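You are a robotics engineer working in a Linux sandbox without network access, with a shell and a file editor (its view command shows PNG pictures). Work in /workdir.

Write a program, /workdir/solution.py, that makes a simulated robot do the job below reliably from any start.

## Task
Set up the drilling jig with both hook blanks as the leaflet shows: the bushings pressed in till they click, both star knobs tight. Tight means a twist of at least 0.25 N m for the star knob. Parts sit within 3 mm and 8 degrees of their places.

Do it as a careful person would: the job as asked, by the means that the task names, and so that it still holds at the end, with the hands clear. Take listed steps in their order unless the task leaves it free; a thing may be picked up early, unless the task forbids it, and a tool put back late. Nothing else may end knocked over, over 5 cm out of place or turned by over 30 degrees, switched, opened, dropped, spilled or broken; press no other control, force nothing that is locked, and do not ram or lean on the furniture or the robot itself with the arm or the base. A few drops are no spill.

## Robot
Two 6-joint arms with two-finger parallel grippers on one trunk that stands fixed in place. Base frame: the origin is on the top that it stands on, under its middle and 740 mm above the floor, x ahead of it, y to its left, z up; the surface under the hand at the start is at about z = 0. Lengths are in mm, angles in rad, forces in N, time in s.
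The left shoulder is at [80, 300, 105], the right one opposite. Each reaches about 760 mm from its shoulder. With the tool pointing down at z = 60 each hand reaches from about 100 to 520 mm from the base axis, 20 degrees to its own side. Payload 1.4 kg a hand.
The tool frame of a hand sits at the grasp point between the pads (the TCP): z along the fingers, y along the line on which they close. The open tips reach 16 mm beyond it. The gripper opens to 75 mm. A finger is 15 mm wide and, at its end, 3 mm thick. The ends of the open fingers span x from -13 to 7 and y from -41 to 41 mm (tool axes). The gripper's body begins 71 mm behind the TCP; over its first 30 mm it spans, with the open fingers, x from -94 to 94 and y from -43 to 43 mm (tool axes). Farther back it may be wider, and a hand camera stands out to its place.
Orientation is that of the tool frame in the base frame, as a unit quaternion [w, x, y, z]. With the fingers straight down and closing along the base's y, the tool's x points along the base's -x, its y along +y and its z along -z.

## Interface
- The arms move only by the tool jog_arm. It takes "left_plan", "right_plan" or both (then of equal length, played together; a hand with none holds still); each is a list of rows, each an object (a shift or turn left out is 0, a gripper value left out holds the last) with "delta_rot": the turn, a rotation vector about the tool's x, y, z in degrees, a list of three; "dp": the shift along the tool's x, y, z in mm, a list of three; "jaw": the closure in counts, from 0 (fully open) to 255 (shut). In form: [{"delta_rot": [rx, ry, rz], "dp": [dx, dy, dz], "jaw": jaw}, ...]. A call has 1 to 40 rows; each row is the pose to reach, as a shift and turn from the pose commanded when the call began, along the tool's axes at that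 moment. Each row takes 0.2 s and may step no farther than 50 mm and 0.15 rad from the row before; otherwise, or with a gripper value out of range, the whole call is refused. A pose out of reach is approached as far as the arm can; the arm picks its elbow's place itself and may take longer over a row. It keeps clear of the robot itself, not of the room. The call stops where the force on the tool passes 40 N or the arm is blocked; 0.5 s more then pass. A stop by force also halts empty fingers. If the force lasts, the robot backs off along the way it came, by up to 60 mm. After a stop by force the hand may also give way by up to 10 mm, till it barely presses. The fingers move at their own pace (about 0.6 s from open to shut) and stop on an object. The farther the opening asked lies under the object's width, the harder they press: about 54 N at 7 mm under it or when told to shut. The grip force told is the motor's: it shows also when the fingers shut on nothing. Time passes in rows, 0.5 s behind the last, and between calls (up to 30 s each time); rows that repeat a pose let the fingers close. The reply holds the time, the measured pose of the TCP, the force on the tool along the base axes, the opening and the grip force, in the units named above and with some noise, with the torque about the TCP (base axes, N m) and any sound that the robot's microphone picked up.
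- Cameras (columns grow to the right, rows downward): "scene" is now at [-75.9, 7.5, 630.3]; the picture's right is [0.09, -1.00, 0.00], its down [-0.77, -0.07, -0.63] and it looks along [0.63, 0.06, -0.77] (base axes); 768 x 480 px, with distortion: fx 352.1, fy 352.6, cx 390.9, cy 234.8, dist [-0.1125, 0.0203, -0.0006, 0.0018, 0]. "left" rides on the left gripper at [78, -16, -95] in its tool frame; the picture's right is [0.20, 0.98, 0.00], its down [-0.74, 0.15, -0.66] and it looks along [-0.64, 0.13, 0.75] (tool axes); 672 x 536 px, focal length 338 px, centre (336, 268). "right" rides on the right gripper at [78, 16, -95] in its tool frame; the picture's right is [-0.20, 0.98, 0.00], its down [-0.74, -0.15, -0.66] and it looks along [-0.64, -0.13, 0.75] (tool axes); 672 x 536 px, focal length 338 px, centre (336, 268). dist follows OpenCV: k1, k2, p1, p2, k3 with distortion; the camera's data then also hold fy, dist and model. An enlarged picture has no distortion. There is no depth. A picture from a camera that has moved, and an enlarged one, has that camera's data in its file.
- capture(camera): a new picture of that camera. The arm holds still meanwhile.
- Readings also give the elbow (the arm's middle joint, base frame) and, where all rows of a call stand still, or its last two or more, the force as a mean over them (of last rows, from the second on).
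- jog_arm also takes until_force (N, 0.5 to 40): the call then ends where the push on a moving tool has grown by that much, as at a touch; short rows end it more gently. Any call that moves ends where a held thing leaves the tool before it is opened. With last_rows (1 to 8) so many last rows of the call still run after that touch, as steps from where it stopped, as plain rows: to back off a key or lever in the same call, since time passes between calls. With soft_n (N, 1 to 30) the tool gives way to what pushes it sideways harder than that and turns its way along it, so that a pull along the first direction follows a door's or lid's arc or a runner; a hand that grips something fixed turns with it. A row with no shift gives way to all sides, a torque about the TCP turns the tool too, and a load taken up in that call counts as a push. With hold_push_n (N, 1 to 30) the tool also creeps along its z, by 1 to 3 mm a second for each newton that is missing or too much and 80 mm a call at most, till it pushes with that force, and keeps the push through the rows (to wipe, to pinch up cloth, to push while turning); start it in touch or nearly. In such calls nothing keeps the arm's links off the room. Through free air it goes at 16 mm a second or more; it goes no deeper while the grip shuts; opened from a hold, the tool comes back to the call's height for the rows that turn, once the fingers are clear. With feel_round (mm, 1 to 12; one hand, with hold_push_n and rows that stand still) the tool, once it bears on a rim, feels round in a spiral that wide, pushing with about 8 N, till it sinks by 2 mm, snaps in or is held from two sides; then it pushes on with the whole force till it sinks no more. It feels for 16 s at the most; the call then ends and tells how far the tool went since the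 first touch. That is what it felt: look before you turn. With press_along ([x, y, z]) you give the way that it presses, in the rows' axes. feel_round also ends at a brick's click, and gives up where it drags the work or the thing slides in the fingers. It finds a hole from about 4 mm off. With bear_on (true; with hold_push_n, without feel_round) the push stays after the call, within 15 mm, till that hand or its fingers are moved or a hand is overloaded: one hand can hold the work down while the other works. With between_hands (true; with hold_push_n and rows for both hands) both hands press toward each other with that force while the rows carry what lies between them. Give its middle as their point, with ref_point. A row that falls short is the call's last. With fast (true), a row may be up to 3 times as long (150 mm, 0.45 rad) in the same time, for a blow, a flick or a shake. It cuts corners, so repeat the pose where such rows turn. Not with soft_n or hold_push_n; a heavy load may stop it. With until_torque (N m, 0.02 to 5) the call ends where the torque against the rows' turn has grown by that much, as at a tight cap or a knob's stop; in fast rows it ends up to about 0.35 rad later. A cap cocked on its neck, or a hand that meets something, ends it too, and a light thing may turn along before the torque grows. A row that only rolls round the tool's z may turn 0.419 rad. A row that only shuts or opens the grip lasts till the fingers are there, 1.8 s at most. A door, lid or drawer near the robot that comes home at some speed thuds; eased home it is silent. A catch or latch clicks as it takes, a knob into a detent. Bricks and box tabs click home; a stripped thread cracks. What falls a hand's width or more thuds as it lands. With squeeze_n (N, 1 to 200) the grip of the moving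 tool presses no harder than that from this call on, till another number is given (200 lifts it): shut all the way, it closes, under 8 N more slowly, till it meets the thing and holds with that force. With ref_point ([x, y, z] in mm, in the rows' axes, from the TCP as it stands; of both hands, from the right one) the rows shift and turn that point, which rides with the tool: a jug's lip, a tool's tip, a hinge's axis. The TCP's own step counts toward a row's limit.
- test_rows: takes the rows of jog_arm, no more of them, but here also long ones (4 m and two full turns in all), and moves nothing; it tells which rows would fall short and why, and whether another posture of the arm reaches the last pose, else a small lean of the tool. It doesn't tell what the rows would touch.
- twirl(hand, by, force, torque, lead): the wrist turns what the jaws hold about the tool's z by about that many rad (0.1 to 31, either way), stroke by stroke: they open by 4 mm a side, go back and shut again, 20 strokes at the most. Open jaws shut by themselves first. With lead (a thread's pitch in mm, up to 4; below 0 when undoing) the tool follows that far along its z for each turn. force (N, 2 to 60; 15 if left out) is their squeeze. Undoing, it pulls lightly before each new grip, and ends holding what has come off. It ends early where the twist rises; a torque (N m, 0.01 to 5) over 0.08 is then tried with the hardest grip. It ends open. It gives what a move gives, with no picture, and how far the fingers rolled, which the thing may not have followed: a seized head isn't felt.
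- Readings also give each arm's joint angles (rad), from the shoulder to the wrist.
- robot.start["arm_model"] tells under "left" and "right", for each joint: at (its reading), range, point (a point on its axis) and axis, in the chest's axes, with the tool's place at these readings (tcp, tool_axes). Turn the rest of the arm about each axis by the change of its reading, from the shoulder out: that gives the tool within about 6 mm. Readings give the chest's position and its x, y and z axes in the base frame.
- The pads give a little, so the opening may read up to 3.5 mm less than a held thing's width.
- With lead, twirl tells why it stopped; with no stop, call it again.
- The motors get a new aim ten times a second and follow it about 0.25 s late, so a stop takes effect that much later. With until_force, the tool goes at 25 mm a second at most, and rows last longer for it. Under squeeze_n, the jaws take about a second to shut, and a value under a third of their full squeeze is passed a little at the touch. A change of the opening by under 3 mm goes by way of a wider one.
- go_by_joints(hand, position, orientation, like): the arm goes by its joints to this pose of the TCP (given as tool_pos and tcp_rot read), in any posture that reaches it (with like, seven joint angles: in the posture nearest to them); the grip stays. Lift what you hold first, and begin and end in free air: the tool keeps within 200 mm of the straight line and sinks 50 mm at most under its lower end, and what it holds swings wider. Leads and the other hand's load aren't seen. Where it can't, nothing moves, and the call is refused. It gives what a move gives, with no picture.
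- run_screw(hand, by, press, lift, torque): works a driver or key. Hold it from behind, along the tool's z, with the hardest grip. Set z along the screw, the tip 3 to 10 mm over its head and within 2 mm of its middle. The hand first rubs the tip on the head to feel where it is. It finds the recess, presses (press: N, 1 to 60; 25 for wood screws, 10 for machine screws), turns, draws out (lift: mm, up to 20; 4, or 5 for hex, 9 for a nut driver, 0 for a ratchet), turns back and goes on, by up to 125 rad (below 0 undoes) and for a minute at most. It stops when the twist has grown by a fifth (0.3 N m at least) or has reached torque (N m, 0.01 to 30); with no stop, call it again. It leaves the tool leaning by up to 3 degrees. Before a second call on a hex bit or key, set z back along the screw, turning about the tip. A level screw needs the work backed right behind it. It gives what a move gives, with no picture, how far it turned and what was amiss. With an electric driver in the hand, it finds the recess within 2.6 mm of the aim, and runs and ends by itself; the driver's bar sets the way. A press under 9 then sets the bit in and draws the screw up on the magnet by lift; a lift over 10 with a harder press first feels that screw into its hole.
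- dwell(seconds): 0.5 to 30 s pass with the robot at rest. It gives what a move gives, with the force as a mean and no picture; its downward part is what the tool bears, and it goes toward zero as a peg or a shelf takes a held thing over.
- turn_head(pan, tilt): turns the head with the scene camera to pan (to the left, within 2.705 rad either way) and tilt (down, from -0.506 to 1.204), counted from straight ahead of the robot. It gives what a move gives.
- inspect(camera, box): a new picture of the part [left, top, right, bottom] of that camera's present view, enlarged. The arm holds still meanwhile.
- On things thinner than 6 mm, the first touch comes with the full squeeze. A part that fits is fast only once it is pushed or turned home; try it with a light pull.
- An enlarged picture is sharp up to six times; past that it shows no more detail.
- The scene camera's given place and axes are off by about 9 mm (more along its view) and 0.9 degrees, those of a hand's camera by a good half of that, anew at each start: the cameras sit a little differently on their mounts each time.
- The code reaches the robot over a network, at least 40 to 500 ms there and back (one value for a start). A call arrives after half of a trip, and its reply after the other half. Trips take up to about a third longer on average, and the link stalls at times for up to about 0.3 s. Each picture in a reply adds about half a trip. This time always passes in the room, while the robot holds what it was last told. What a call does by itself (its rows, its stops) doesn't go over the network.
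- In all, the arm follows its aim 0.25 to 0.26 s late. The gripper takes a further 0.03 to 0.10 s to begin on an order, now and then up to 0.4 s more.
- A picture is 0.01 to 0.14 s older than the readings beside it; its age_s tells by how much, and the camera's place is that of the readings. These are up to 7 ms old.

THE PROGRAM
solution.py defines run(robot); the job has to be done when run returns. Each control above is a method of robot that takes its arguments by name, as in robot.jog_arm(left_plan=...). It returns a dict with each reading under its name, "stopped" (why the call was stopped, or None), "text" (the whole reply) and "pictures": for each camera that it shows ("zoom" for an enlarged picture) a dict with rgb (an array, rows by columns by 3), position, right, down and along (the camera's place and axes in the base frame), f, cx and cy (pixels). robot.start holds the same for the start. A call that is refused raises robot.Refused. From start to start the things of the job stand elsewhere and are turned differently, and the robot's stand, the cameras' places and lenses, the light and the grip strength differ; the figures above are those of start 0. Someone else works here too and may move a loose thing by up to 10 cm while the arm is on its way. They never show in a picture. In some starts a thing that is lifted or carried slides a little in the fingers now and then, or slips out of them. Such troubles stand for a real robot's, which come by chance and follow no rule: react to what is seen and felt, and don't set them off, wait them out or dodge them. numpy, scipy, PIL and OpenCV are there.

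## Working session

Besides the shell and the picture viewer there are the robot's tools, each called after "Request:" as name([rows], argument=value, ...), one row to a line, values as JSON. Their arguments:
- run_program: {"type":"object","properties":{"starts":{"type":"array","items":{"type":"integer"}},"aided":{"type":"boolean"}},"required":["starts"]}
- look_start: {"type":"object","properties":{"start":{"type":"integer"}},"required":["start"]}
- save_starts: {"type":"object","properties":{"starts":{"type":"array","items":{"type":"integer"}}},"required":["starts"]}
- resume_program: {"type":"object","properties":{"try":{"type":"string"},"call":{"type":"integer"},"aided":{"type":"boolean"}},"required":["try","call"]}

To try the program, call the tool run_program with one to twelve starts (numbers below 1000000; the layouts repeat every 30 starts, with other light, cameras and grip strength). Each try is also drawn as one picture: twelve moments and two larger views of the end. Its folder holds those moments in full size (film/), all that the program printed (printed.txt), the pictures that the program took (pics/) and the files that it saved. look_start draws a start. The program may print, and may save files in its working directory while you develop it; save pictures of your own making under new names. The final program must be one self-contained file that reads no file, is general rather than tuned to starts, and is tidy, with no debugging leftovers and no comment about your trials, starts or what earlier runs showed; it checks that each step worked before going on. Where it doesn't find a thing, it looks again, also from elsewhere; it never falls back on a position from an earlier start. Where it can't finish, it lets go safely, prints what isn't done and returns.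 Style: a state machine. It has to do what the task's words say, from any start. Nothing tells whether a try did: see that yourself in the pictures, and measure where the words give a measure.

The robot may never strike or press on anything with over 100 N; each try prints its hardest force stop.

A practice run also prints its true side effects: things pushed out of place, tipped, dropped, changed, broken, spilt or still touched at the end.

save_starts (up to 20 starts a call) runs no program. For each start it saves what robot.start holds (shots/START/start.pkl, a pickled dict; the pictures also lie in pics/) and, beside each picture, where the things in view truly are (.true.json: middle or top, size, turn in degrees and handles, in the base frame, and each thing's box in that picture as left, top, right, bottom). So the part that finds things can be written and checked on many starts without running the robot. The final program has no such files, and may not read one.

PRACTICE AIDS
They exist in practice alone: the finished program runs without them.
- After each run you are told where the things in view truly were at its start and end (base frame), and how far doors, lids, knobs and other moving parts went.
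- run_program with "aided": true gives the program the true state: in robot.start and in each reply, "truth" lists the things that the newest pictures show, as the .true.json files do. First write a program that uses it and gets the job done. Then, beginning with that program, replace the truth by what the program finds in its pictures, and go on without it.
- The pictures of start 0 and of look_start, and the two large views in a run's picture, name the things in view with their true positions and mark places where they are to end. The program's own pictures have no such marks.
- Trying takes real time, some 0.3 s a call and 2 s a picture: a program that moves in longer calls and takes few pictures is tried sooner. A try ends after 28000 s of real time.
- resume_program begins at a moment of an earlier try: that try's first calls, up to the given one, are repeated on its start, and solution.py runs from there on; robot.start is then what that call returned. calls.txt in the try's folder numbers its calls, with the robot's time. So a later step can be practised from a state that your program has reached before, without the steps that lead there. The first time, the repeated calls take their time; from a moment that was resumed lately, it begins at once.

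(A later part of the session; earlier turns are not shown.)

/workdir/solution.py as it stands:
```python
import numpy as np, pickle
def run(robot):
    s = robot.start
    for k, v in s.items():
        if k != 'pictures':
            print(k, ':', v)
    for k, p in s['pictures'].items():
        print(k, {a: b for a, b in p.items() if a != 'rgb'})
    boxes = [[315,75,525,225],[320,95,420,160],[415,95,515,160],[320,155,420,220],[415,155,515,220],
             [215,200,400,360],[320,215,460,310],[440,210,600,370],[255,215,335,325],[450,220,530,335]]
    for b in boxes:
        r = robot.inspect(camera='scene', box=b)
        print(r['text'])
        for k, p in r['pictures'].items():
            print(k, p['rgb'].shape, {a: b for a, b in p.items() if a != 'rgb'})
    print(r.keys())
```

View /workdir/view/m0.png

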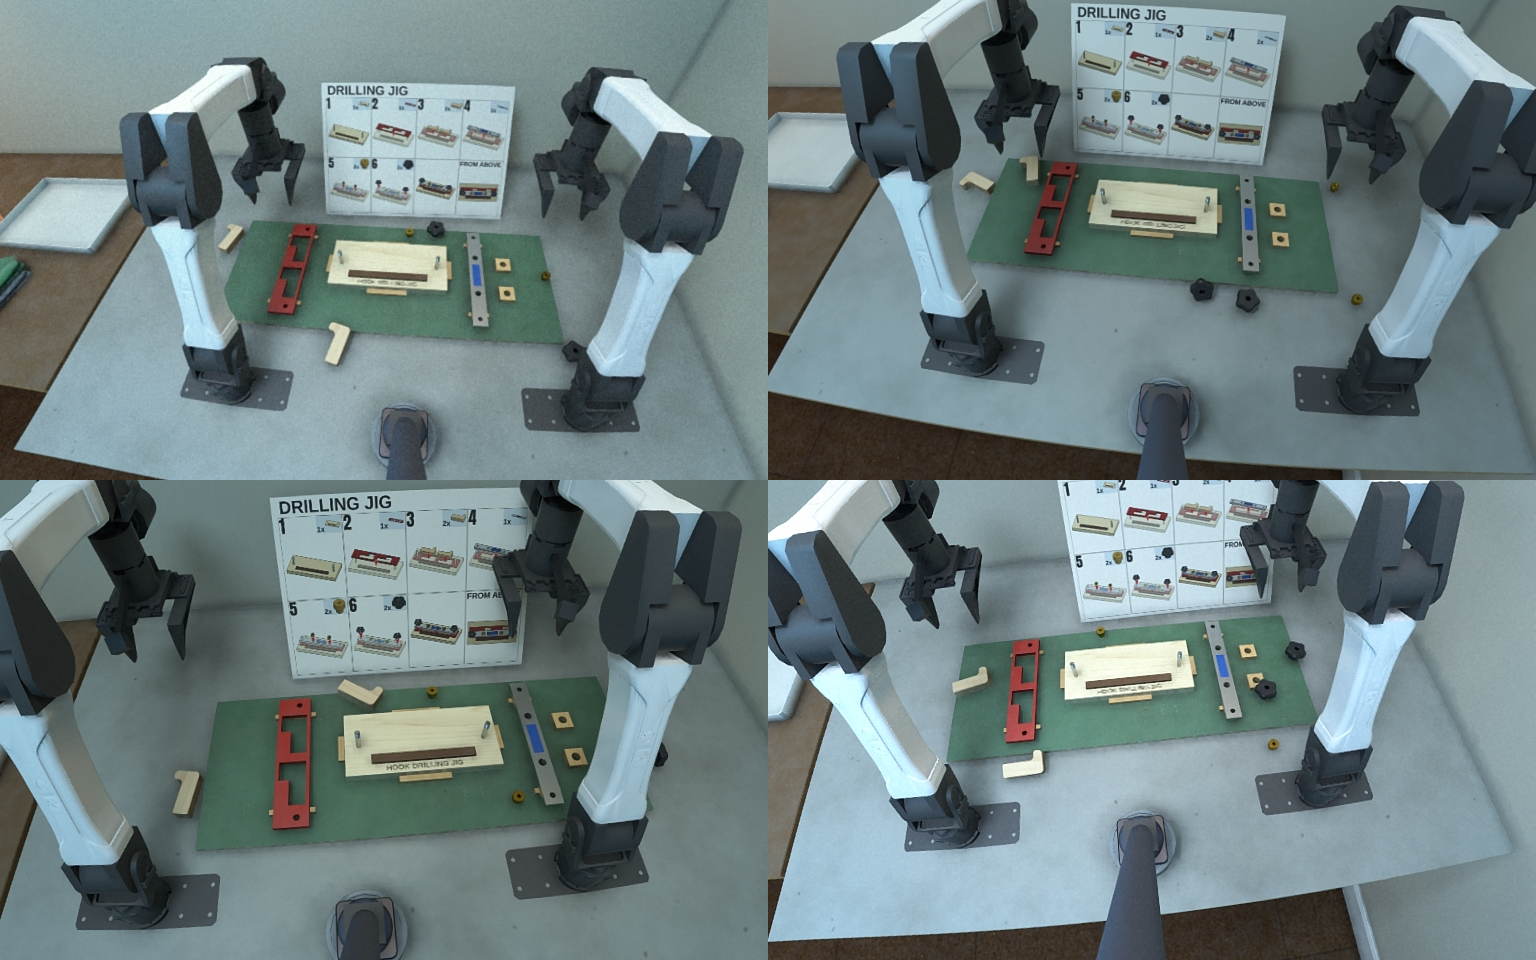

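View /workdir/view/m1.png

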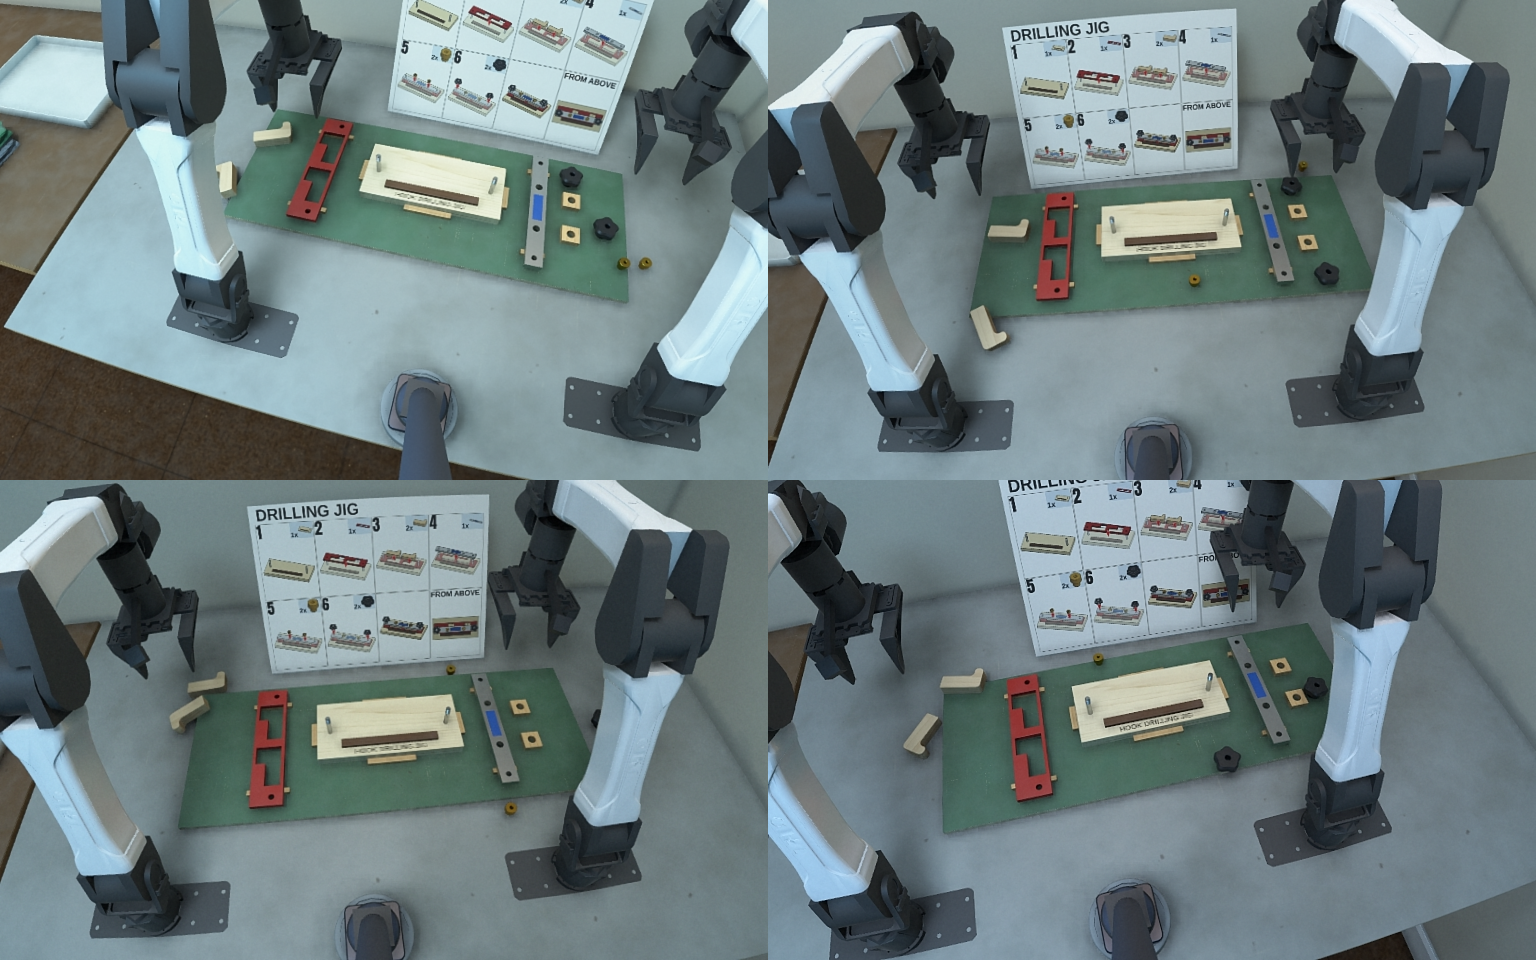

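View /workdir/view/m2.png

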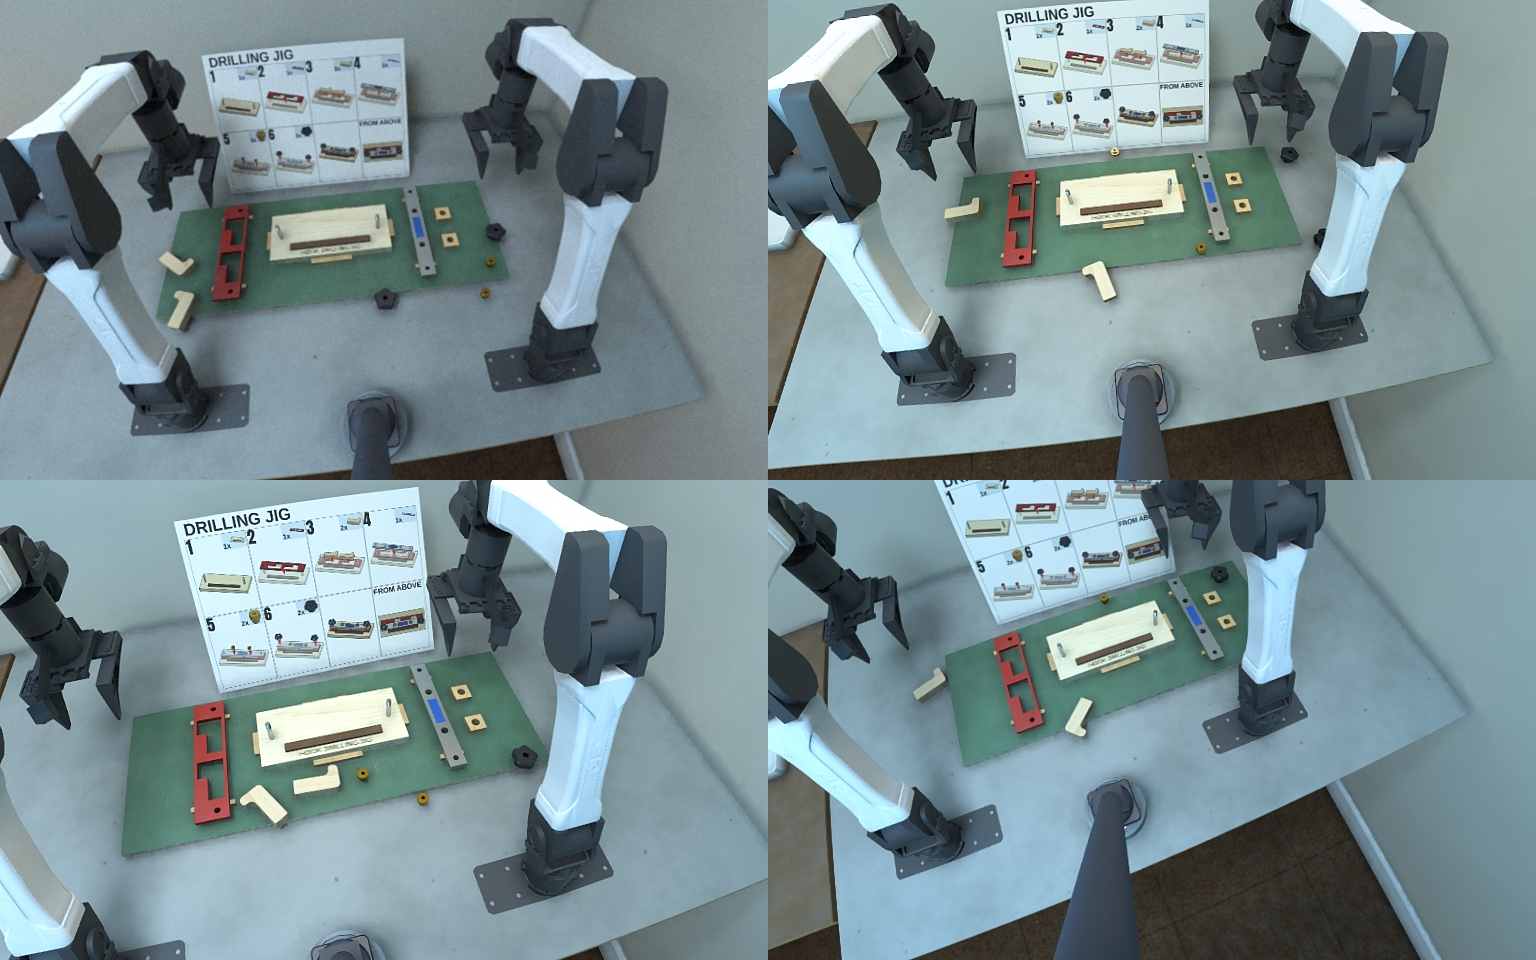

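View /workdir/view/m3.png

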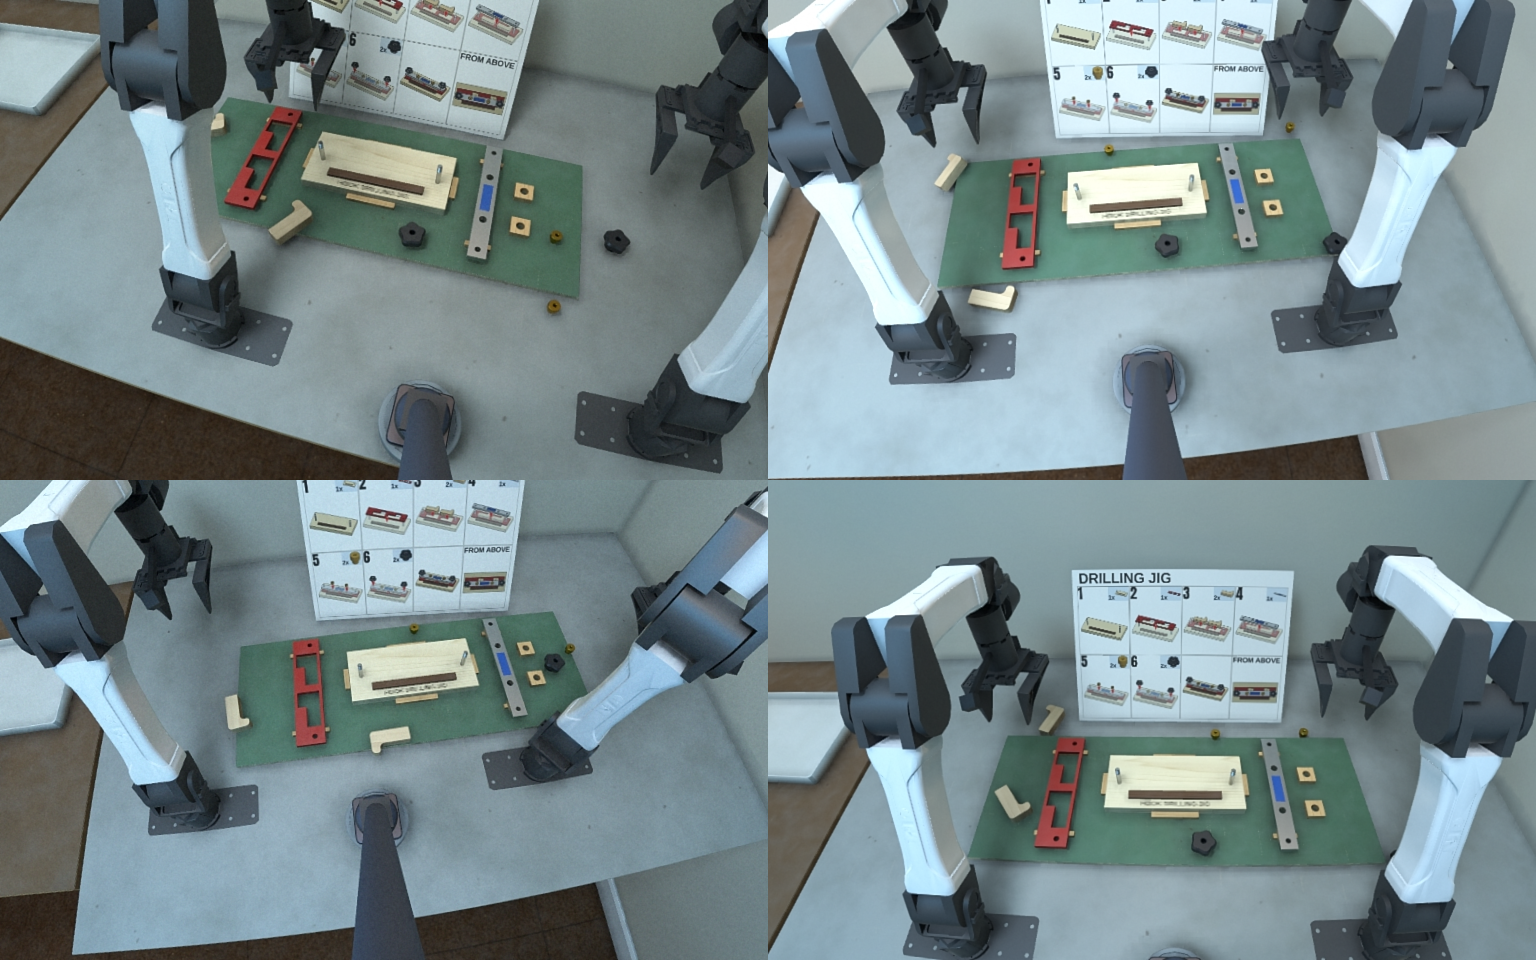

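View /workdir/view/m4.png

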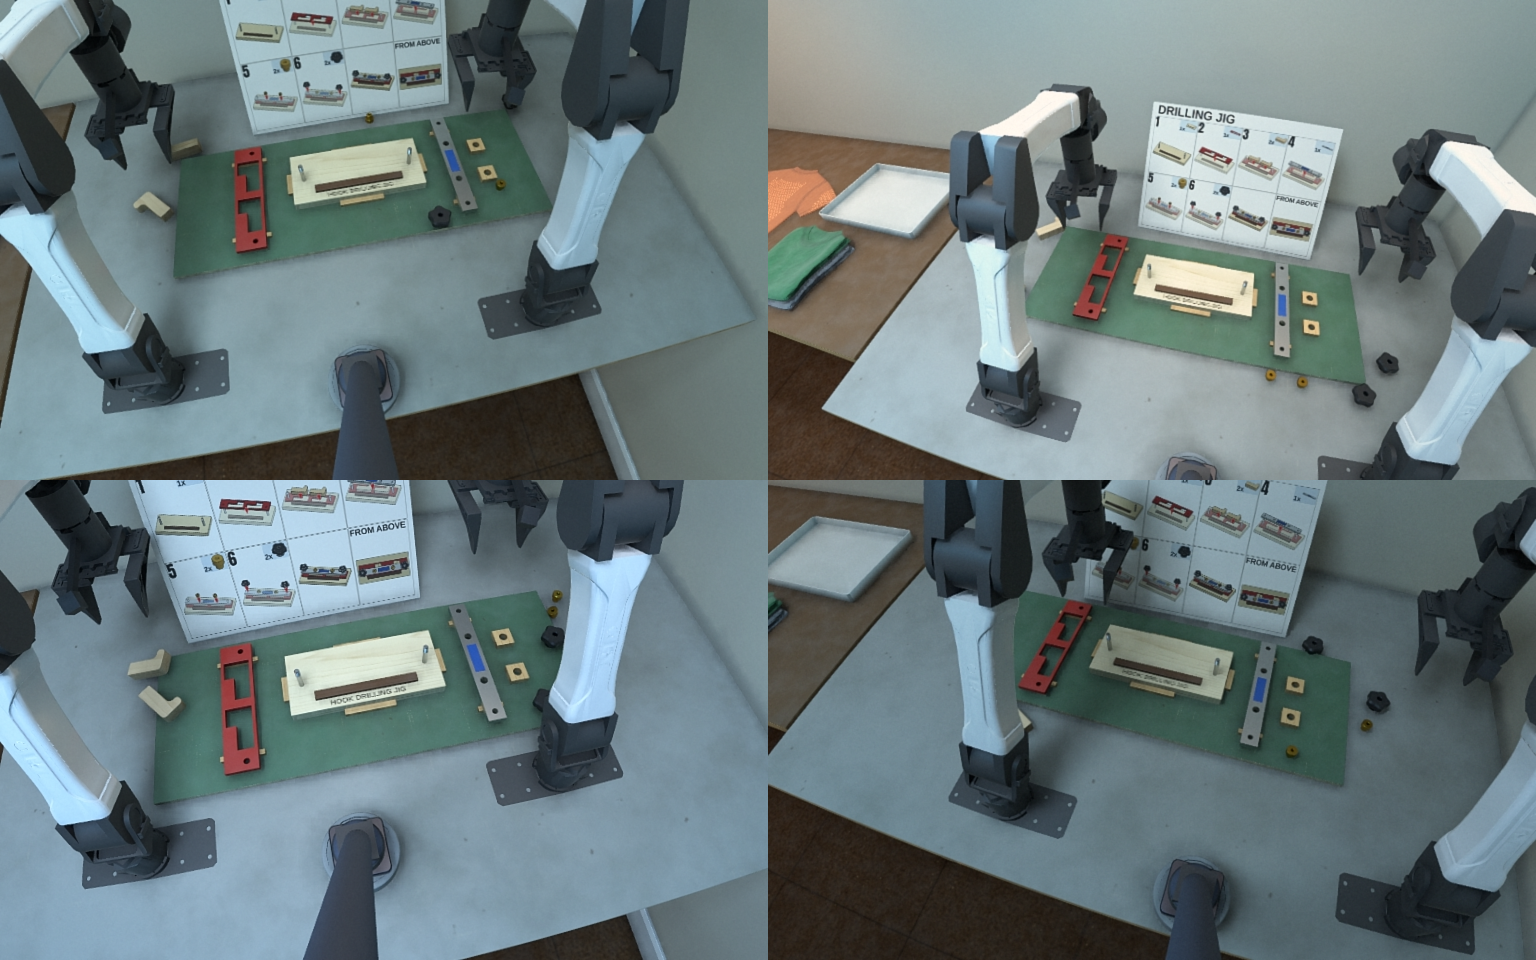

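```bash
cd /workdir; mkdir -p exp; cat > exp/base.py <<'EOF'
import numpy as np, pickle, time
from scipy.spatial.transform import Rotation as Rot
def qmat(q): return Rot.from_quat([q[1],q[2],q[3],q[0]]).as_matrix()
def mquat(R):
    x,y,z,w = Rot.from_matrix(R).as_quat(); return [float(w),float(x),float(y),float(z)]
def rv(v): return Rot.from_rotvec(v).as_matrix()
def down(yaw_deg, pitch_deg=0):
    # tool x at heading yaw, z down; pitch about tool y
    a = np.radians(yaw_deg)
    x = np.array([np.cos(a), np.sin(a), 0]); z = np.array([0,0,-1.]); y = np.cross(z,x)
    return np.stack([x,y,z],1) @ rv([0,np.radians(pitch_deg),0])
class Rec:
    def __init__(s, robot):
        s.r = robot; s.log = []; s.last = dict(robot.start); s.cmd = {}
        s.add('start', {}, robot.start)
    def add(s, name, kw, rep):
        d = {k:v for k,v in rep.items() if k!='pictures'}
        d['pictures'] = {k:{a:b for a,b in p.items() if a!='rgb'} for k,p in rep.get('pictures',{}).items()}
        s.log.append((name, kw, d, {h:(p.copy(),R.copy()) for h,(p,R) in s.cmd.items()}))
        s.last.update(rep)
    def call(s, name, **kw):
        t=time.time()
        rep = getattr(s.r, name)(**kw)
        rep['wall']=time.time()-t
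        s.add(name, kw, rep)
        return rep
    def pose(s, h): return np.array(s.last[h+'_tool_pos']), qmat(s.last[h+'_tcp_rot'])
    def joints(s, h, p, R):
        s.cmd[h] = (np.array(p,float), R)
        return s.call('go_by_joints', hand=h, position=[float(v) for v in p], orientation=mquat(R))
    def to(s, h, p, R=None, jaw=None, step=30, hold=0, **kw):
        p0,R0 = s.cmd[h]
        if R is None: R=R0
        d = R0.T@(np.array(p,float)-p0); w = Rot.from_matrix(R0.T@R).as_rotvec()
        n = int(max(1,np.ceil(np.linalg.norm(d)/step),np.ceil(np.linalg.norm(w)/0.14)))
        rows=[{'dp':(d*k/n).tolist(),'delta_rot':np.degrees(w*k/n).tolist()} for k in range(1,n+1)]
        rows += [dict(rows[-1]) for _ in range(hold)]
        if jaw is not None:
            for r in rows: r['jaw']=int(jaw)
        s.cmd[h]=(np.array(p,float),R)
        return s.call('jog_arm', **{h+'_plan':rows}, **kw)
    def save(s): pickle.dump(s.log, open('log.pkl','wb'))
EOF
cat > exp/e1.py <<'EOF'
def run(robot):
    r = Rec(robot)
    try:
        def show(tag, h):
            p,R = r.pose(h); pc,Rc = r.cmd[h]
            print(tag, 't', r.last['time'], 'err', np.round(p-pc,1), np.round(np.degrees(Rot.from_matrix(R@Rc.T).as_rotvec()),2), r.last[h+'_joint angles'], r.last[h+'_wrist_force'], r.last['stopped'], round(r.last['wall'],2))
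        h='left'
        rep = r.joints(h, [330,200,130], down(180)); print(rep['text']); show('j',h)
        rep = r.to(h, [330,200,120]); print(rep['text'], rep['pictures'].keys()); show('jog',h)
        r.call('dwell', seconds=1); show('dwell',h)
        r.call('dwell', seconds=3); show('dwell',h)
        p = np.array([330,200,120.])
        for ax in range(3):
            for d in [1]*7+[-1]*14+[1]*7:
                p[ax]+=d; r.to(h,p); show(f'ax{ax} {d}',h)
        # look at the plate
        for k,(p,yaw,pit) in enumerate([([330,248,90],180,0),([260,248,90],180,0),([330,148,110],180,0),([320,100,110],90,0),([320,40,110],90,0),([320,60,110],140,0)]):
            r.to(h,p,down(yaw,pit)); show('look',h)
            rep=r.call('capture',camera=h); print(rep['text'], rep['wall'])
        r.call('capture',camera='scene')
        r.to(h,[330,300,130],down(180))
        for jaw in (0,64,128,192,255):
            r.to(h,[330,300,130],jaw=jaw,hold=3); print(jaw, r.last[h+'_gripper_width'], r.last[h+'_grasp_force'])
            r.call('capture',camera=h)
        h='right'
        r.joints(h, [330,-200,130], down(180)); show('j',h)
        for k,(p,yaw,pit) in enumerate([([330,-132,90],180,0),([250,-132,90],180,0),([318,-278,50],180,0),([426,-50,70],200,0),([415,9,60],230,0),([320,-50,100],270,0)]):
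            r.to(h,np.array(p)*[1,1,0]+[0,0,110],down(yaw,pit))
            r.to(h,p,down(yaw,pit)); show('look',h)
            rep=r.call('capture',camera=h)
            r.call('inspect',camera=h,box=[236,110,436,270])
            r.to(h,np.array(p)*[1,1,0]+[0,0,110],down(yaw,pit))
    finally:
        r.save()
EOF
cat exp/base.py exp/e1.py > solution.py
```

```text
(no output)
```

Request:
run_program(starts=[0], aided=true)

```text
start 0: the program ran to its end; ended at 136 s after 143 calls; force stops 0; side effects: none; picture: runs/003_start0/film.png
truly, at the start (base frame, mm): red nest plate middle [308.0, 248.0, 23.0], turned 0.0 degrees; guide bar middle [308.0, -132.0, 24.0], turned 0.0 degrees; hook blank middle [148.0, 134.0, 16.0], turned -14.0 degrees; hook blank middle [379.0, 426.0, 10.0], turned -16.0 degrees; drill bushing middle [318.0, -278.0, 20.0], turned 8.0 degrees; star knob middle [158.0, -303.0, 13.0], turned 145.0 degrees; drill bushing middle [415.0, 9.0, 20.0], turned -135.0 degrees; star knob middle [426.0, -50.0, 24.0], turned -115.0 degrees; jig base middle [323.0, 48.0, 41.0], turned -90.0 degrees; jig build board middle [308.0, 48.0, 11.0], turned -90.0 degrees; drilling jig leaflet middle [577.0, 6.0, 133.0], turned -88.0 degrees
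truly, at the end (base frame, mm): red nest plate middle [308.0, 248.0, 23.0], turned 0.0 degrees; guide bar middle [308.0, -132.0, 24.0], turned 0.0 degrees; hook blank middle [148.0, 134.0, 16.0], turned -14.0 degrees; hook blank middle [379.0, 426.0, 10.0], turned -16.0 degrees; drill bushing middle [318.0, -278.0, 20.0], turned 8.0 degrees; star knob middle [158.0, -303.0, 13.0], turned 145.0 degrees; drill bushing middle [415.0, 9.0, 20.0], turned -135.0 degrees; star knob middle [426.0, -50.0, 24.0], turned -115.0 degrees; jig base middle [323.0, 48.0, 41.0], turned -90.0 degrees; jig build board middle [308.0, 48.0, 11.0], turned -90.0 degrees; drilling jig leaflet middle [577.0, 6.0, 133.0], turned -88.0 degrees
  -1.3] [-0.23  0.11  0.23] [0.309, 0.22, 0.0, 1.623, 1.3, 1.567, 0.312] [-0.5, 0.3, -1.3] None 0.85
ax2 1 t 81.4 err [-0.5 -1.1 -1.3] [-0.23  0.11  0.23] [0.309, 0.22, 0.0, 1.618, 1.306, 1.567, 0.312] [-1.2, 0.7, -1.6] None 0.7
ax2 1 t 82.3 err [ 0.4 -0.5 -0.5] [-0.23  0.    0.23] [0.307, 0.22, 0.0, 1.611, 1.311, 1.567, 0.311] [-1.6, -0.8, -2.3] None 0.72
ax2 1 t 83.2 err [ 0.2 -0.9 -1. ] [-0.23  0.    0.23] [0.309, 0.22, 0.0, 1.609, 1.312, 1.567, 0.312] [-1.4, -0.3, -2.0] None 0.6
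ax2 1 t 84.2 err [ 0.  -0.9 -1.4] [-0.23  0.11  0.23] [0.309, 0.22, 0.0, 1.607, 1.314, 1.567, 0.311] [-2.1, 0.5, -2.0] None 0.65
look t 85.3 err [ 0.8 -1.5 -1.8] [-0.11  0.23  0.34] [0.166, 0.192, 0.0, 1.761, 1.192, 1.569, 0.171] [2.4, -0.5, 0.7] None 1.77
taken 1.0392892360687256
look t 86.9 err [ 0.9  1.  -1.6] [-0.11  0.23 -0.23] [0.204, -0.068, 0.0, 2.039, 1.175, 1.569, 0.201] [2.7, -1.6, 0.8] None 1.33
taken 1.1692314147949219
look t 88.9 err [-0.9  1.3 -0.3] [-0.34  0.   -0.34] [0.447, 0.286, 0.0, 1.557, 1.295, 1.566, 0.442] [-3.4, 1.1, -1.2] None 1.19
taken 1.1801040172576904
look t 92.3 err [-0.3  0.1 -0.8] [0.24 0.4  0.4 ] [0.752, 0.333, 0.0, 1.499, 1.318, 1.569, -0.81] [-0.5, 0.4, -1.3] None 2.58
taken 1.8719635009765625
look t 93.8 err [ 0.   0.3 -0.2] [-0.08  0.08 -0.16] [0.862, 0.506, 0.0, 1.248, 1.388, 1.567, -0.712] [-2.9, 3.6, -1.3] None 0.87
taken 1.069765329360962
look t 96.2 err [ 0.3  0.  -0.4] [ 0.12  0.32 -0.24] [0.738, 0.504, 0.0, 1.253, 1.389, 1.569, 0.035] [0.2, -0.2, 0.1] None 1.95
taken 1.1509733200073242
0 74.9 0.1
64 56.2 0.0
128 37.1 0.1
192 19.1 0.1
255 0.0 41.4
j t 110.3 err [-0.1  0.  -0.2] [0.34 0.23 0.11] [0.305, 0.22, 0.0, 1.562, 1.361, 1.564, 0.305] [3.4, -0.3, 1.9] None 1.06
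look t 112.6 err [-1.1  1.3  2.1] [ 0.46 -0.    0.11] [0.494, 0.323, 0.0, 1.58, 1.236, 1.564, 0.49] [0.3, 0.6, 1.0] None 0.87
look t 116.5 err [-0.6  0.   0.5] [0.34 0.11 0.  ] [0.621, 0.068, 0.0, 1.894, 1.18, 1.564, 0.62] [1.1, 1.7, 0.4] None 1.36
look t 121.0 err [-0.2 -0.7  1.3] [-0.11 -0.34 -0.46] [0.072, 0.154, 0.0, 1.957, 1.028, 1.573, 0.077] [-0.5, 0.2, 0.6] None 0.77
look t 126.2 err [-19.4 -40.2  -0.5] [ 0.23  0.04 -3.56] [0.518, 0.726, 0.0, 1.056, 1.358, 1.567, 0.229] [4.7, 2.7, -0.1] None 0.91
look t 129.9 err [-11.2 -92.2  -2.9] [  0.41  -0.32 -29.96] [0.541, 0.726, 0.0, 1.101, 1.306, 1.571, 0.192] [4.3, 2.7, -0.5] None 0.83
look t 134.2 err [-29.8 -36.6  -4. ] [  0.41  -0.08 -29.9 ] [0.784, 0.321, 0.0, 1.566, 1.25, 1.569, -0.265] [-0.5, 1.5, 1.3] None 0.63
```

```bash
cd /workdir; cat runs/002_start0/printed.txt | cut -c1-200; ls runs/002_start0 runs/002_start0/pics
```

```text
cat: runs/002_start0/printed.txt: No such file or directory
ls: cannot access 'runs/002_start0': No such file or directory
ls: cannot access 'runs/002_start0/pics': No such file or directory
```

```bash
cd /workdir; ls runs; cat runs/003_start0/printed.txt | cut -c1-200 | head -90; ls runs/003_start0 runs/003_start0/pics | tr '\n' ' '
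```

```text
001_start0
003_start0
time: 1.1
left_tool_pos: [330.0, 199.2, 129.6]
left_tcp_rot: [-0.003, 0.002, 1.0, -0.003]
left_wrist_force: [2.8, -1.8, 0.8]
left_torque: [0.01, 0.01, -0.04]
left_gripper_width: 74.9
left_grasp_force: 0.1
left_joint angles: [0.307, 0.223, 0.0, 1.559, 1.363, 1.566, 0.304]
left_elbow: [135.0, 276.0, 361.9]
right_tool_pos: [399.0, -297.1, 131.3]
right_tcp_rot: [0.003, 0.002, 1.0, 0.003]
right_wrist_force: [1.6, 0.2, 0.5]
right_torque: [-0.01, 0.02, -0.01]
right_gripper_width: 74.9
right_grasp_force: 0.0
right_joint angles: [0.003, 0.433, 0.0, 1.269, 1.433, 1.566, 0.009]
right_elbow: [191.0, -299.0, 345.0]
chest position: [0.1, -0.1, 105.1]
chest axes: [[1.0, 0.0, 0.0], [0.0, 1.0, 0.0], [0.0, 0.0, 1.0]]
head pan, tilt: [0.089, 0.885]
j t 1.1 err [ 0.  -0.8 -0.4] [-0.34  0.34 -0.23] [0.307, 0.223, 0.0, 1.559, 1.363, 1.566, 0.304] [2.8, -1.8, 0.8] None 1.23
time: 2.0
left_tool_pos: [329.3, 199.5, 121.0]
left_tcp_rot: [-0.003, 0.002, 1.0, -0.003]
left_wrist_force: [2.6, -1.5, 1.3]
left_torque: [-0.04, 0.04, -0.02]
left_gripper_width: 74.9
left_grasp_force: 0.1
left_joint angles: [0.307, 0.222, 0.0, 1.597, 1.328, 1.564, 0.304]
left_elbow: [133.9, 276.0, 363.2]
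right_tool_pos: [399.0, -297.0, 131.2]
right_tcp_rot: [0.003, 0.002, 1.0, 0.003]
right_wrist_force: [-0.7, -0.1, -0.6]
right_torque: [-0.02, -0.01, -0.03]
right_gripper_width: 74.9
right_grasp_force: 0.0
right_joint angles: [0.005, 0.435, 0.0, 1.269, 1.433, 1.566, 0.009]
right_elbow: [191.0, -299.0, 345.0]
left joints allow a turn about the tool's z of: [2.443, -1.745]
chest position: [0.1, -0.1, 105.1]
chest axes: [[1.0, 0.0, 0.0], [0.0, 1.0, 0.0], [0.0, 0.0, 1.0]]
head pan, tilt: [0.089, 0.885] dict_keys([])
jog t 2.0 err [-0.7 -0.5  1. ] [-0.34  0.34 -0.23] [0.307, 0.222, 0.0, 1.597, 1.328, 1.564, 0.304] [2.6, -1.5, 1.3] None 1.05
dwell t 3.6 err [-0.8 -0.4  1. ] [-0.34  0.34 -0.23] [0.307, 0.222, 0.0, 1.597, 1.33, 1.564, 0.305] [1.9, -1.3, 0.7] None 1.4
dwell t 7.3 err [-0.9 -0.4  1. ] [-0.34  0.34 -0.23] [0.307, 0.22, 0.0, 1.597, 1.33, 1.564, 0.305] [1.8, -1.2, 1.0] None 3.32
ax0 1 t 8.3 err [-1.7 -0.1  0.9] [-0.23  0.34 -0.11] [0.307, 0.222, 0.0, 1.597, 1.33, 1.564, 0.304] [-0.5, 0.8, -0.8] None 2.03
ax0 1 t 9.2 err [-1.4 -0.7  1.2] [-0.34  0.34 -0.23] [0.307, 0.225, 0.0, 1.59, 1.33, 1.564, 0.305] [-2.5, -0.4, -1.1] None 0.96
ax0 1 t 10.1 err [-1.6 -1.   1. ] [-0.34  0.23 -0.11] [0.305, 0.227, 0.0, 1.588, 1.328, 1.564, 0.304] [-4.0, -0.2, -1.0] None 0.96
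ax0 1 t 11.0 err [-0.6 -0.9  1.5] [-0.34  0.11  0.  ] [0.304, 0.232, 0.0, 1.58, 1.33, 1.564, 0.304] [-3.4, 1.0, -0.1] None 0.92
ax0 1 t 11.9 err [-1.1 -0.8  0.8] [-0.34  0.23  0.  ] [0.304, 0.236, 0.0, 1.578, 1.328, 1.566, 0.304] [-2.8, 0.5, -1.7] None 0.93
ax0 1 t 12.8 err [-2.  -0.8  0.8] [-0.34  0.23  0.  ] [0.304, 0.236, 0.0, 1.578, 1.328, 1.566, 0.304] [-2.6, 0.3, -0.4] None 0.84
ax0 1 t 13.8 err [-1.4 -1.   0.1] [-0.34  0.23  0.11] [0.304, 0.243, 0.0, 1.573, 1.328, 1.566, 0.304] [-2.9, -0.1, -2.0] None 1.6
ax0 -1 t 14.7 err [-0.5 -1.3 -0.1] [-0.34  0.23  0.  ] [0.304, 0.241, 0.0, 1.574, 1.326, 1.566, 0.304] [2.6, -0.9, 1.4] None 0.85
ax0 -1 t 15.6 err [-1.  -0.6 -0.2] [-0.34  0.34  0.  ] [0.304, 0.239, 0.0, 1.58, 1.326, 1.566, 0.304] [2.7, -1.6, 0.7] None 0.84
ax0 -1 t 16.5 err [ 0.  -0.5 -0.3] [-0.34  0.34  0.  ] [0.304, 0.239, 0.0, 1.58, 1.326, 1.566, 0.304] [2.4, -1.5, 1.3] None 0.85
ax0 -1 t 17.4 err [ 0.  -0.9  0.5] [-0.34  0.23 -0.11] [0.305, 0.232, 0.0, 1.583, 1.326, 1.566, 0.304] [2.4, -0.8, 1.0] None 0.86
ax0 -1 t 18.3 err [-0.1 -1.1  0. ] [-0.34  0.34 -0.11] [0.307, 0.23, 0.0, 1.588, 1.326, 1.566, 0.305] [3.1, -0.9, 0.5] None 0.98
ax0 -1 t 19.2 err [ 0.3 -1.  -0.1] [-0.23  0.34 -0.11] [0.307, 0.229, 0.0, 1.592, 1.326, 1.566, 0.305] [2.0, -1.2, 1.2] None 1.8
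ax0 -1 t 20.1 err [-0.7 -0.5 -0.7] [-0.23  0.34 -0.23] [0.307, 0.222, 0.0, 1.6, 1.325, 1.566, 0.305] [3.4, -0.8, 0.6] None 0.93
ax0 -1 t 21.0 err [-0.4 -0.1  0. ] [-0.23  0.34 -0.23] [0.307, 0.218, 0.0, 1.604, 1.325, 1.566, 0.305] [2.3, -0.5, 1.4] None 1.03
ax0 -1 t 22.0 err [-0.3 -0.9 -0.4] [-0.23  0.46 -0.23] [0.311, 0.216, 0.0, 1.606, 1.323, 1.566, 0.307] [3.1, 0.5, 0.9] None 0.97
ax0 -1 t 22.9 err [-0.4 -1.1 -0.6] [-0.23  0.46 -0.23] [0.312, 0.211, 0.0, 1.614, 1.321, 1.566, 0.309] [2.7, -0.8, 0.7] None 0.78
ax0 -1 t 23.8 err [-0.6 -1.1 -0.3] [-0.34  0.34 -0.23] [0.314, 0.208, 0.0, 1.618, 1.319, 1.566, 0.311] [2.4, 0.2, -0.1] None 0.82
ax0 -1 t 24.7 err [-0.1 -1.  -0.5] [-0.34  0.34 -0.23] [0.314, 0.204, 0.0, 1.621, 1.319, 1.566, 0.311] [2.3, -0.5, -0.1] None 1.72
ax0 -1 t 25.6 err [-0.8 -1.8 -0.6] [-0.23  0.34 -0.23] [0.318, 0.201, 0.0, 1.628, 1.318, 1.566, 0.314] [1.7, -0.5, 0.5] None 0.9
ax0 -1 t 26.6 err [-0.1 -1.7  0.2] [-0.34  0.23 -0.23] [0.318, 0.197, 0.0, 1.628, 1.318, 1.566, 0.314] [2.3, -0.9, 1.4] None 0.87
ax0 1 t 27.5 err [-0.9 -1.4  0. ] [-0.34  0.23 -0.11] [0.316, 0.197, 0.0, 1.628, 1.318, 1.566, 0.314] [1.1, -0.2, -0.4] None 0.86
ax0 1 t 28.4 err [-0.9 -0.9  0.2] [-0.34  0.23  0.  ] [0.314, 0.199, 0.0, 1.625, 1.318, 1.566, 0.312] [-3.2, 1.1, -0.9] None 0.92
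ax0 1 t 29.3 err [-0.2 -1.   0.4] [-0.34  0.    0.  ] [0.312, 0.204, 0.0, 1.618, 1.319, 1.566, 0.312] [-3.3, 0.3, -0.7] None 0.97
ax0 1 t 30.2 err [ 0.4 -1.4  0.5] [-0.34  0.    0.11] [0.312, 0.209, 0.0, 1.613, 1.319, 1.566, 0.312] [-2.6, -0.2, -0.9] None 1.66
ax0 1 t 31.1 err [-0.5 -1.4  0.5] [-0.34  0.    0.11] [0.312, 0.209, 0.0, 1.611, 1.318, 1.566, 0.312] [-2.8, 1.3, -0.8] None 0.78
ax0 1 t 32.0 err [ 0.  -1.9  0.5] [-0.46 -0.11  0.11] [0.312, 0.215, 0.0, 1.604, 1.319, 1.566, 0.312] [-2.0, -0.3, -0.7] None 1.03
ax0 1 t 33.0 err [-0.6 -1.5  0. ] [-0.34  0.    0.23] [0.309, 0.216, 0.0, 1.604, 1.319, 1.566, 0.312] [-0.8, -0.4, -0.4] None 0.96
ax1 1 t 33.9 err [-0.4 -2.   0.1] [-0.34  0.    0.23] [0.307, 0.218, 0.0, 1.604, 1.319, 1.566, 0.312] [-3.2, 0.6, -1.2] None 0.88
ax1 1 t 34.9 err [-0.2 -2.   0. ] [-0.34  0.    0.23] [0.305, 0.216, 0.0, 1.604, 1.319, 1.566, 0.309] [2.2, -0.8, 1.5] None 0.97
ax1 1 t 35.8 err [-0.3 -2.3 -0.4] [-0.34  0.11  0.34] [0.302, 0.216, 0.0, 1.606, 1.319, 1.566, 0.307] [-1.5, 0.0, 0.4] None 1.64
ax1 1 t 36.8 err [-0.3 -2.1 -0.6] [-0.34  0.11  0.34] [0.3, 0.216, 0.0, 1.607, 1.318, 1.566, 0.305] [2.2, -1.6, 0.7] None 0.89
ax1 1 t 37.7 err [ 0.1 -1.7 -0.6] [-0.34  0.23  0.34] [0.295, 0.216, 0.0, 1.607, 1.319, 1.566, 0.3] [-0.1, -0.6, 0.2] None 0.87
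ax1 1 t 38.6 err [ 0.2 -1.7 -0.1] [-0.34  0.11  0.34] [0.293, 0.215, 0.0, 1.607, 1.319, 1.566, 0.297] [1.6, -0.1, 1.8] None 0.87
ax1 1 t 39.5 err [-0.1 -2.4 -0.1] [-0.34  0.11  0.34] [0.291, 0.215, 0.0, 1.609, 1.319, 1.566, 0.297] [0.6, -1.0, -0.1] None 1.05
ax1 -1 t 40.4 err [-0.1 -1.4 -0.1] [-0.34  0.11  0.34] [0.291, 0.215, 0.0, 1.609, 1.319, 1.566, 0.297] [1.7, 0.9, -0.3] None 0.82
ax1 -1 t 41.3 err [-0.3 -0.8 -0.3] [-0.34  0.11  0.23] [0.293, 0.215, 0.0, 1.609, 1.319, 1.566, 0.297] [2.1, -1.3, 1.1] None 1.68
ax1 -1 t 42.2 err [-0.7 -0.9 -0.3] [-0.34  0.23  0.  ] [0.297, 0.215, 0.0, 1.609, 1.319, 1.566, 0.298] [1.3, -0.3, 0.3] None 0.91
ax1 -1 t 43.1 err [-0.8 -0.4 -0.3] [-0.34  0.23 -0.11] [0.3, 0.215, 0.0, 1.609, 1.319, 1.566, 0.298] [1.0, 0.3, -0.1] None 0.91
ax1 -1 t 44.1 err [-0.9 -0.3 -0.1] [-0.34  0.11 -0.23] [0.302, 0.215, 0.0, 1.607, 1.319, 1.566, 0.298] [1.7, 1.1, 0.9] None 0.89
ax1 -1 t 45.0 err [-1.3 -0.9  0.1] [-0.34  0.11 -0.23] [0.307, 0.215, 0.0, 1.607, 1.319, 1.566, 0.304] [-1.0, 0.4, -1.3] None 0.99
ax1 -1 t 45.9 err [-0.4 -0.3 -0.1] [-0.34  0.11 -0.23] [0.307, 0.216, 0.0, 1.604, 1.319, 1.566, 0.304] [-2.7, 1.5, -1.0] None 0.89
ax1 -1 t 46.8 err [ 0.5 -0.7 -0.1] [-0.34  0.   -0.23] [0.311, 0.222, 0.0, 1.599, 1.319, 1.566, 0.307] [-2.6, 1.3, -0.7] None 1.77
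ax1 -1 t 47.7 err [ 0.4 -0.5  0.3] [-0.34  0.   -0.23] [0.312, 0.222, 0.0, 1.599, 1.319, 1.566, 0.309] [-1.5, 1.4, -0.7] None 0.91
ax1 -1 t 48.6 err [ 0.1 -0.3  0.1] [-0.34  0.   -0.23] [0.316, 0.222, 0.0, 1.599, 1.319, 1.566, 0.312] [-2.0, 0.6, -1.2] None 0.94
runs/003_start0: calls.txt film film.png log.pkl pics printed.txt solution.py  runs/003_start0/pics: 000_left.json 000_left.png 000_right.json 000_right.png 000_scene.json 000_scene.png 105_left.json 105_left.png 107_left.json 107_left.png 109_left.json 109_left.png 112_left.json 112_left.png 114_left.json 114_left.png 116_left.json 116_left.png 117_scene.json 117_scene.png 120_left.json 120_left.png 123_left.json 123_left.png 125_left.json 125_left.png 127_left.json 127_left.png 130_left.json 130_left.png 134_right.json 134_right.png 135_zoom.json 135_zoom.png 140_right.json 140_right.png 141_zoom.json 141_zoom.png 145_right.json 145_right.png 146_zoom.json 146_zoom.png 151_right.json 151_right.png 152_zoom.json 152_zoom.png 157_right.json 157_right.png 158_zoom.json 158_zoom.png 162_right.json 162_right.png 163_zoom.json 163_zoom.png 
```

```bash
cd /workdir; cat > tools/mont.py <<'EOF'
import sys, cv2, numpy as np
# usage: mont.py out cols scale files...
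out, cols, sc = sys.argv[1], int(sys.argv[2]), float(sys.argv[3])
ims=[]
for f in sys.argv[4:]:
    im=cv2.imread(f)
    if im is None: print('missing',f); continue
    im=cv2.resize(im,None,fx=sc,fy=sc,interpolation=cv2.INTER_AREA)
    cv2.putText(im,f.split('/')[-1][:-4],(3,14),0,0.5,(0,0,0),3);cv2.putText(im,f.split('/')[-1][:-4],(3,14),0,0.5,(0,255,255),1)
    ims.append(im)
H=max(i.shape[0] for i in ims);W=max(i.shape[1] for i in ims)
rows=(len(ims)+cols-1)//cols
M=np.zeros((rows*H,cols*W,3),np.uint8)
for k,i in enumerate(ims): M[k//cols*H:k//cols*H+i.shape[0],k%cols*W:k%cols*W+i.shape[1]]=i
cv2.imwrite(out,M)
EOF
python3 - <<'EOF'
import pickle
L=pickle.load(open('runs/003_start0/log.pkl','rb'))
for i,(n,kw,r,c) in enumerate(L):
    ex=[l for l in r['text'].split('\n') if not l.startswith(('time','left_','right_','chest','head'))]
    if i>120: print(i,n,r['stopped'],ex, r.get('right_tool_pos'), r.get('right_joint angles'))
print([k for k in L[-1][2].keys()])
EOF
P=runs/003_start0/pics; python3 tools/mont.py view/a.png 2 1 $P/105_left.png $P/107_left.png $P/112_left.png $P/114_left.png;  python3 tools/mont.py view/b.png 2 1 $P/134_right.png $P/135_zoom.png $P/145_right.png $P/146_zoom.png; python3 tools/mont.py view/c.png 3 0.7 $P/120_left.png $P/123_left.png $P/125_left.png $P/127_left.png $P/130_left.png $P/117_scene.png
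```

```text
121 capture None ['taken'] None None
122 inspect None ['3.35 times; it has an f, cx and cy of its own'] None None
123 jog_arm None ["right joints allow a turn about the tool's z of: [1.396, -2.793]"] [249.2, -131.8, 108.7] [0.621, 0.061, 0.0, 1.829, 1.253, 1.566, 0.62]
124 jog_arm None ["right joints allow a turn about the tool's z of: [2.094, -2.269]"] [319.0, -278.6, 108.7] [0.07, 0.117, 0.0, 1.765, 1.255, 1.573, 0.077]
125 jog_arm None ["right joints allow a turn about the tool's z of: [2.094, -2.269]"] [317.8, -278.7, 51.3] [0.072, 0.154, 0.0, 1.957, 1.028, 1.573, 0.077]
126 capture None ['taken'] None None
127 inspect None ['3.35 times; it has an f, cx and cy of its own'] None None
128 jog_arm None ["right joints allow a turn about the tool's z of: [2.094, -2.269]"] [316.6, -279.5, 108.3] [0.068, 0.113, 0.0, 1.773, 1.257, 1.573, 0.075]
129 jog_arm None ['right hand out of reach, approached as far as the arm can: row 8 (row 8: joint 4 at its end (1 is at the shoulder); short by 16.0 mm and 0.017 rad)', "right joints allow a turn about the tool's z of: [1.745, -2.269]"] [406.6, -89.9, 110.3] [0.518, 0.74, 0.0, 0.866, 1.524, 1.567, 0.229]
130 jog_arm None ["right joints allow a turn about the tool's z of: [1.745, -2.269]"] [406.6, -90.2, 69.5] [0.518, 0.726, 0.0, 1.056, 1.358, 1.567, 0.229]
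131 capture None ['taken'] None None
132 inspect None ['3.35 times; it has an f, cx and cy of its own'] None None
133 jog_arm None ["right joints allow a turn about the tool's z of: [1.745, -2.269]"] [406.4, -89.8, 110.3] [0.52, 0.742, 0.0, 0.866, 1.524, 1.567, 0.23]
134 jog_arm None ['right hand out of reach, approached as far as the arm can: row 1 (row 1: joint 4 at its end (1 is at the shoulder); short by 8.0 mm and 0.07 rad)', "right joints allow a turn about the tool's z of: [1.92, -2.269]"] [405.0, -83.1, 109.0] [0.541, 0.75, 0.0, 0.853, 1.522, 1.571, 0.19]
135 jog_arm None ["right joints allow a turn about the tool's z of: [1.92, -2.269]"] [403.8, -83.2, 57.1] [0.541, 0.726, 0.0, 1.101, 1.306, 1.571, 0.192]
136 capture None ['taken'] None None
137 inspect None ['3.35 times; it has an f, cx and cy of its own'] None None
138 jog_arm None ["right joints allow a turn about the tool's z of: [1.92, -2.269]"] [404.0, -82.8, 108.3] [0.543, 0.745, 0.0, 0.866, 1.515, 1.571, 0.19]
139 jog_arm None ["right joints allow a turn about the tool's z of: [2.443, -1.745]"] [290.3, -86.7, 106.1] [0.782, 0.319, 0.0, 1.527, 1.29, 1.569, -0.265]
140 jog_arm None ["right joints allow a turn about the tool's z of: [2.443, -1.745]"] [290.2, -86.6, 96.0] [0.784, 0.321, 0.0, 1.566, 1.25, 1.569, -0.265]
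141 capture None ['taken'] None None
142 inspect None ['3.35 times; it has an f, cx and cy of its own'] None None
143 jog_arm None ["right joints allow a turn about the tool's z of: [2.443, -1.745]"] [290.9, -86.1, 105.4] [0.782, 0.319, 0.0, 1.529, 1.285, 1.569, -0.265]
['stopped', 'text', 'time', 'left_tool_pos', 'left_tcp_rot', 'left_wrist_force', 'left_torque', 'left_gripper_width', 'left_grasp_force', 'left_joint angles', 'left_elbow', 'right_tool_pos', 'right_tcp_rot', 'right_wrist_force', 'right_torque', 'right_gripper_width', 'right_grasp_force', 'right_joint angles', 'right_elbow', "right joints allow a turn about the tool's z of", 'chest position', 'chest axes', 'head pan, tilt', 'truth', 'wall', 'pictures']
```

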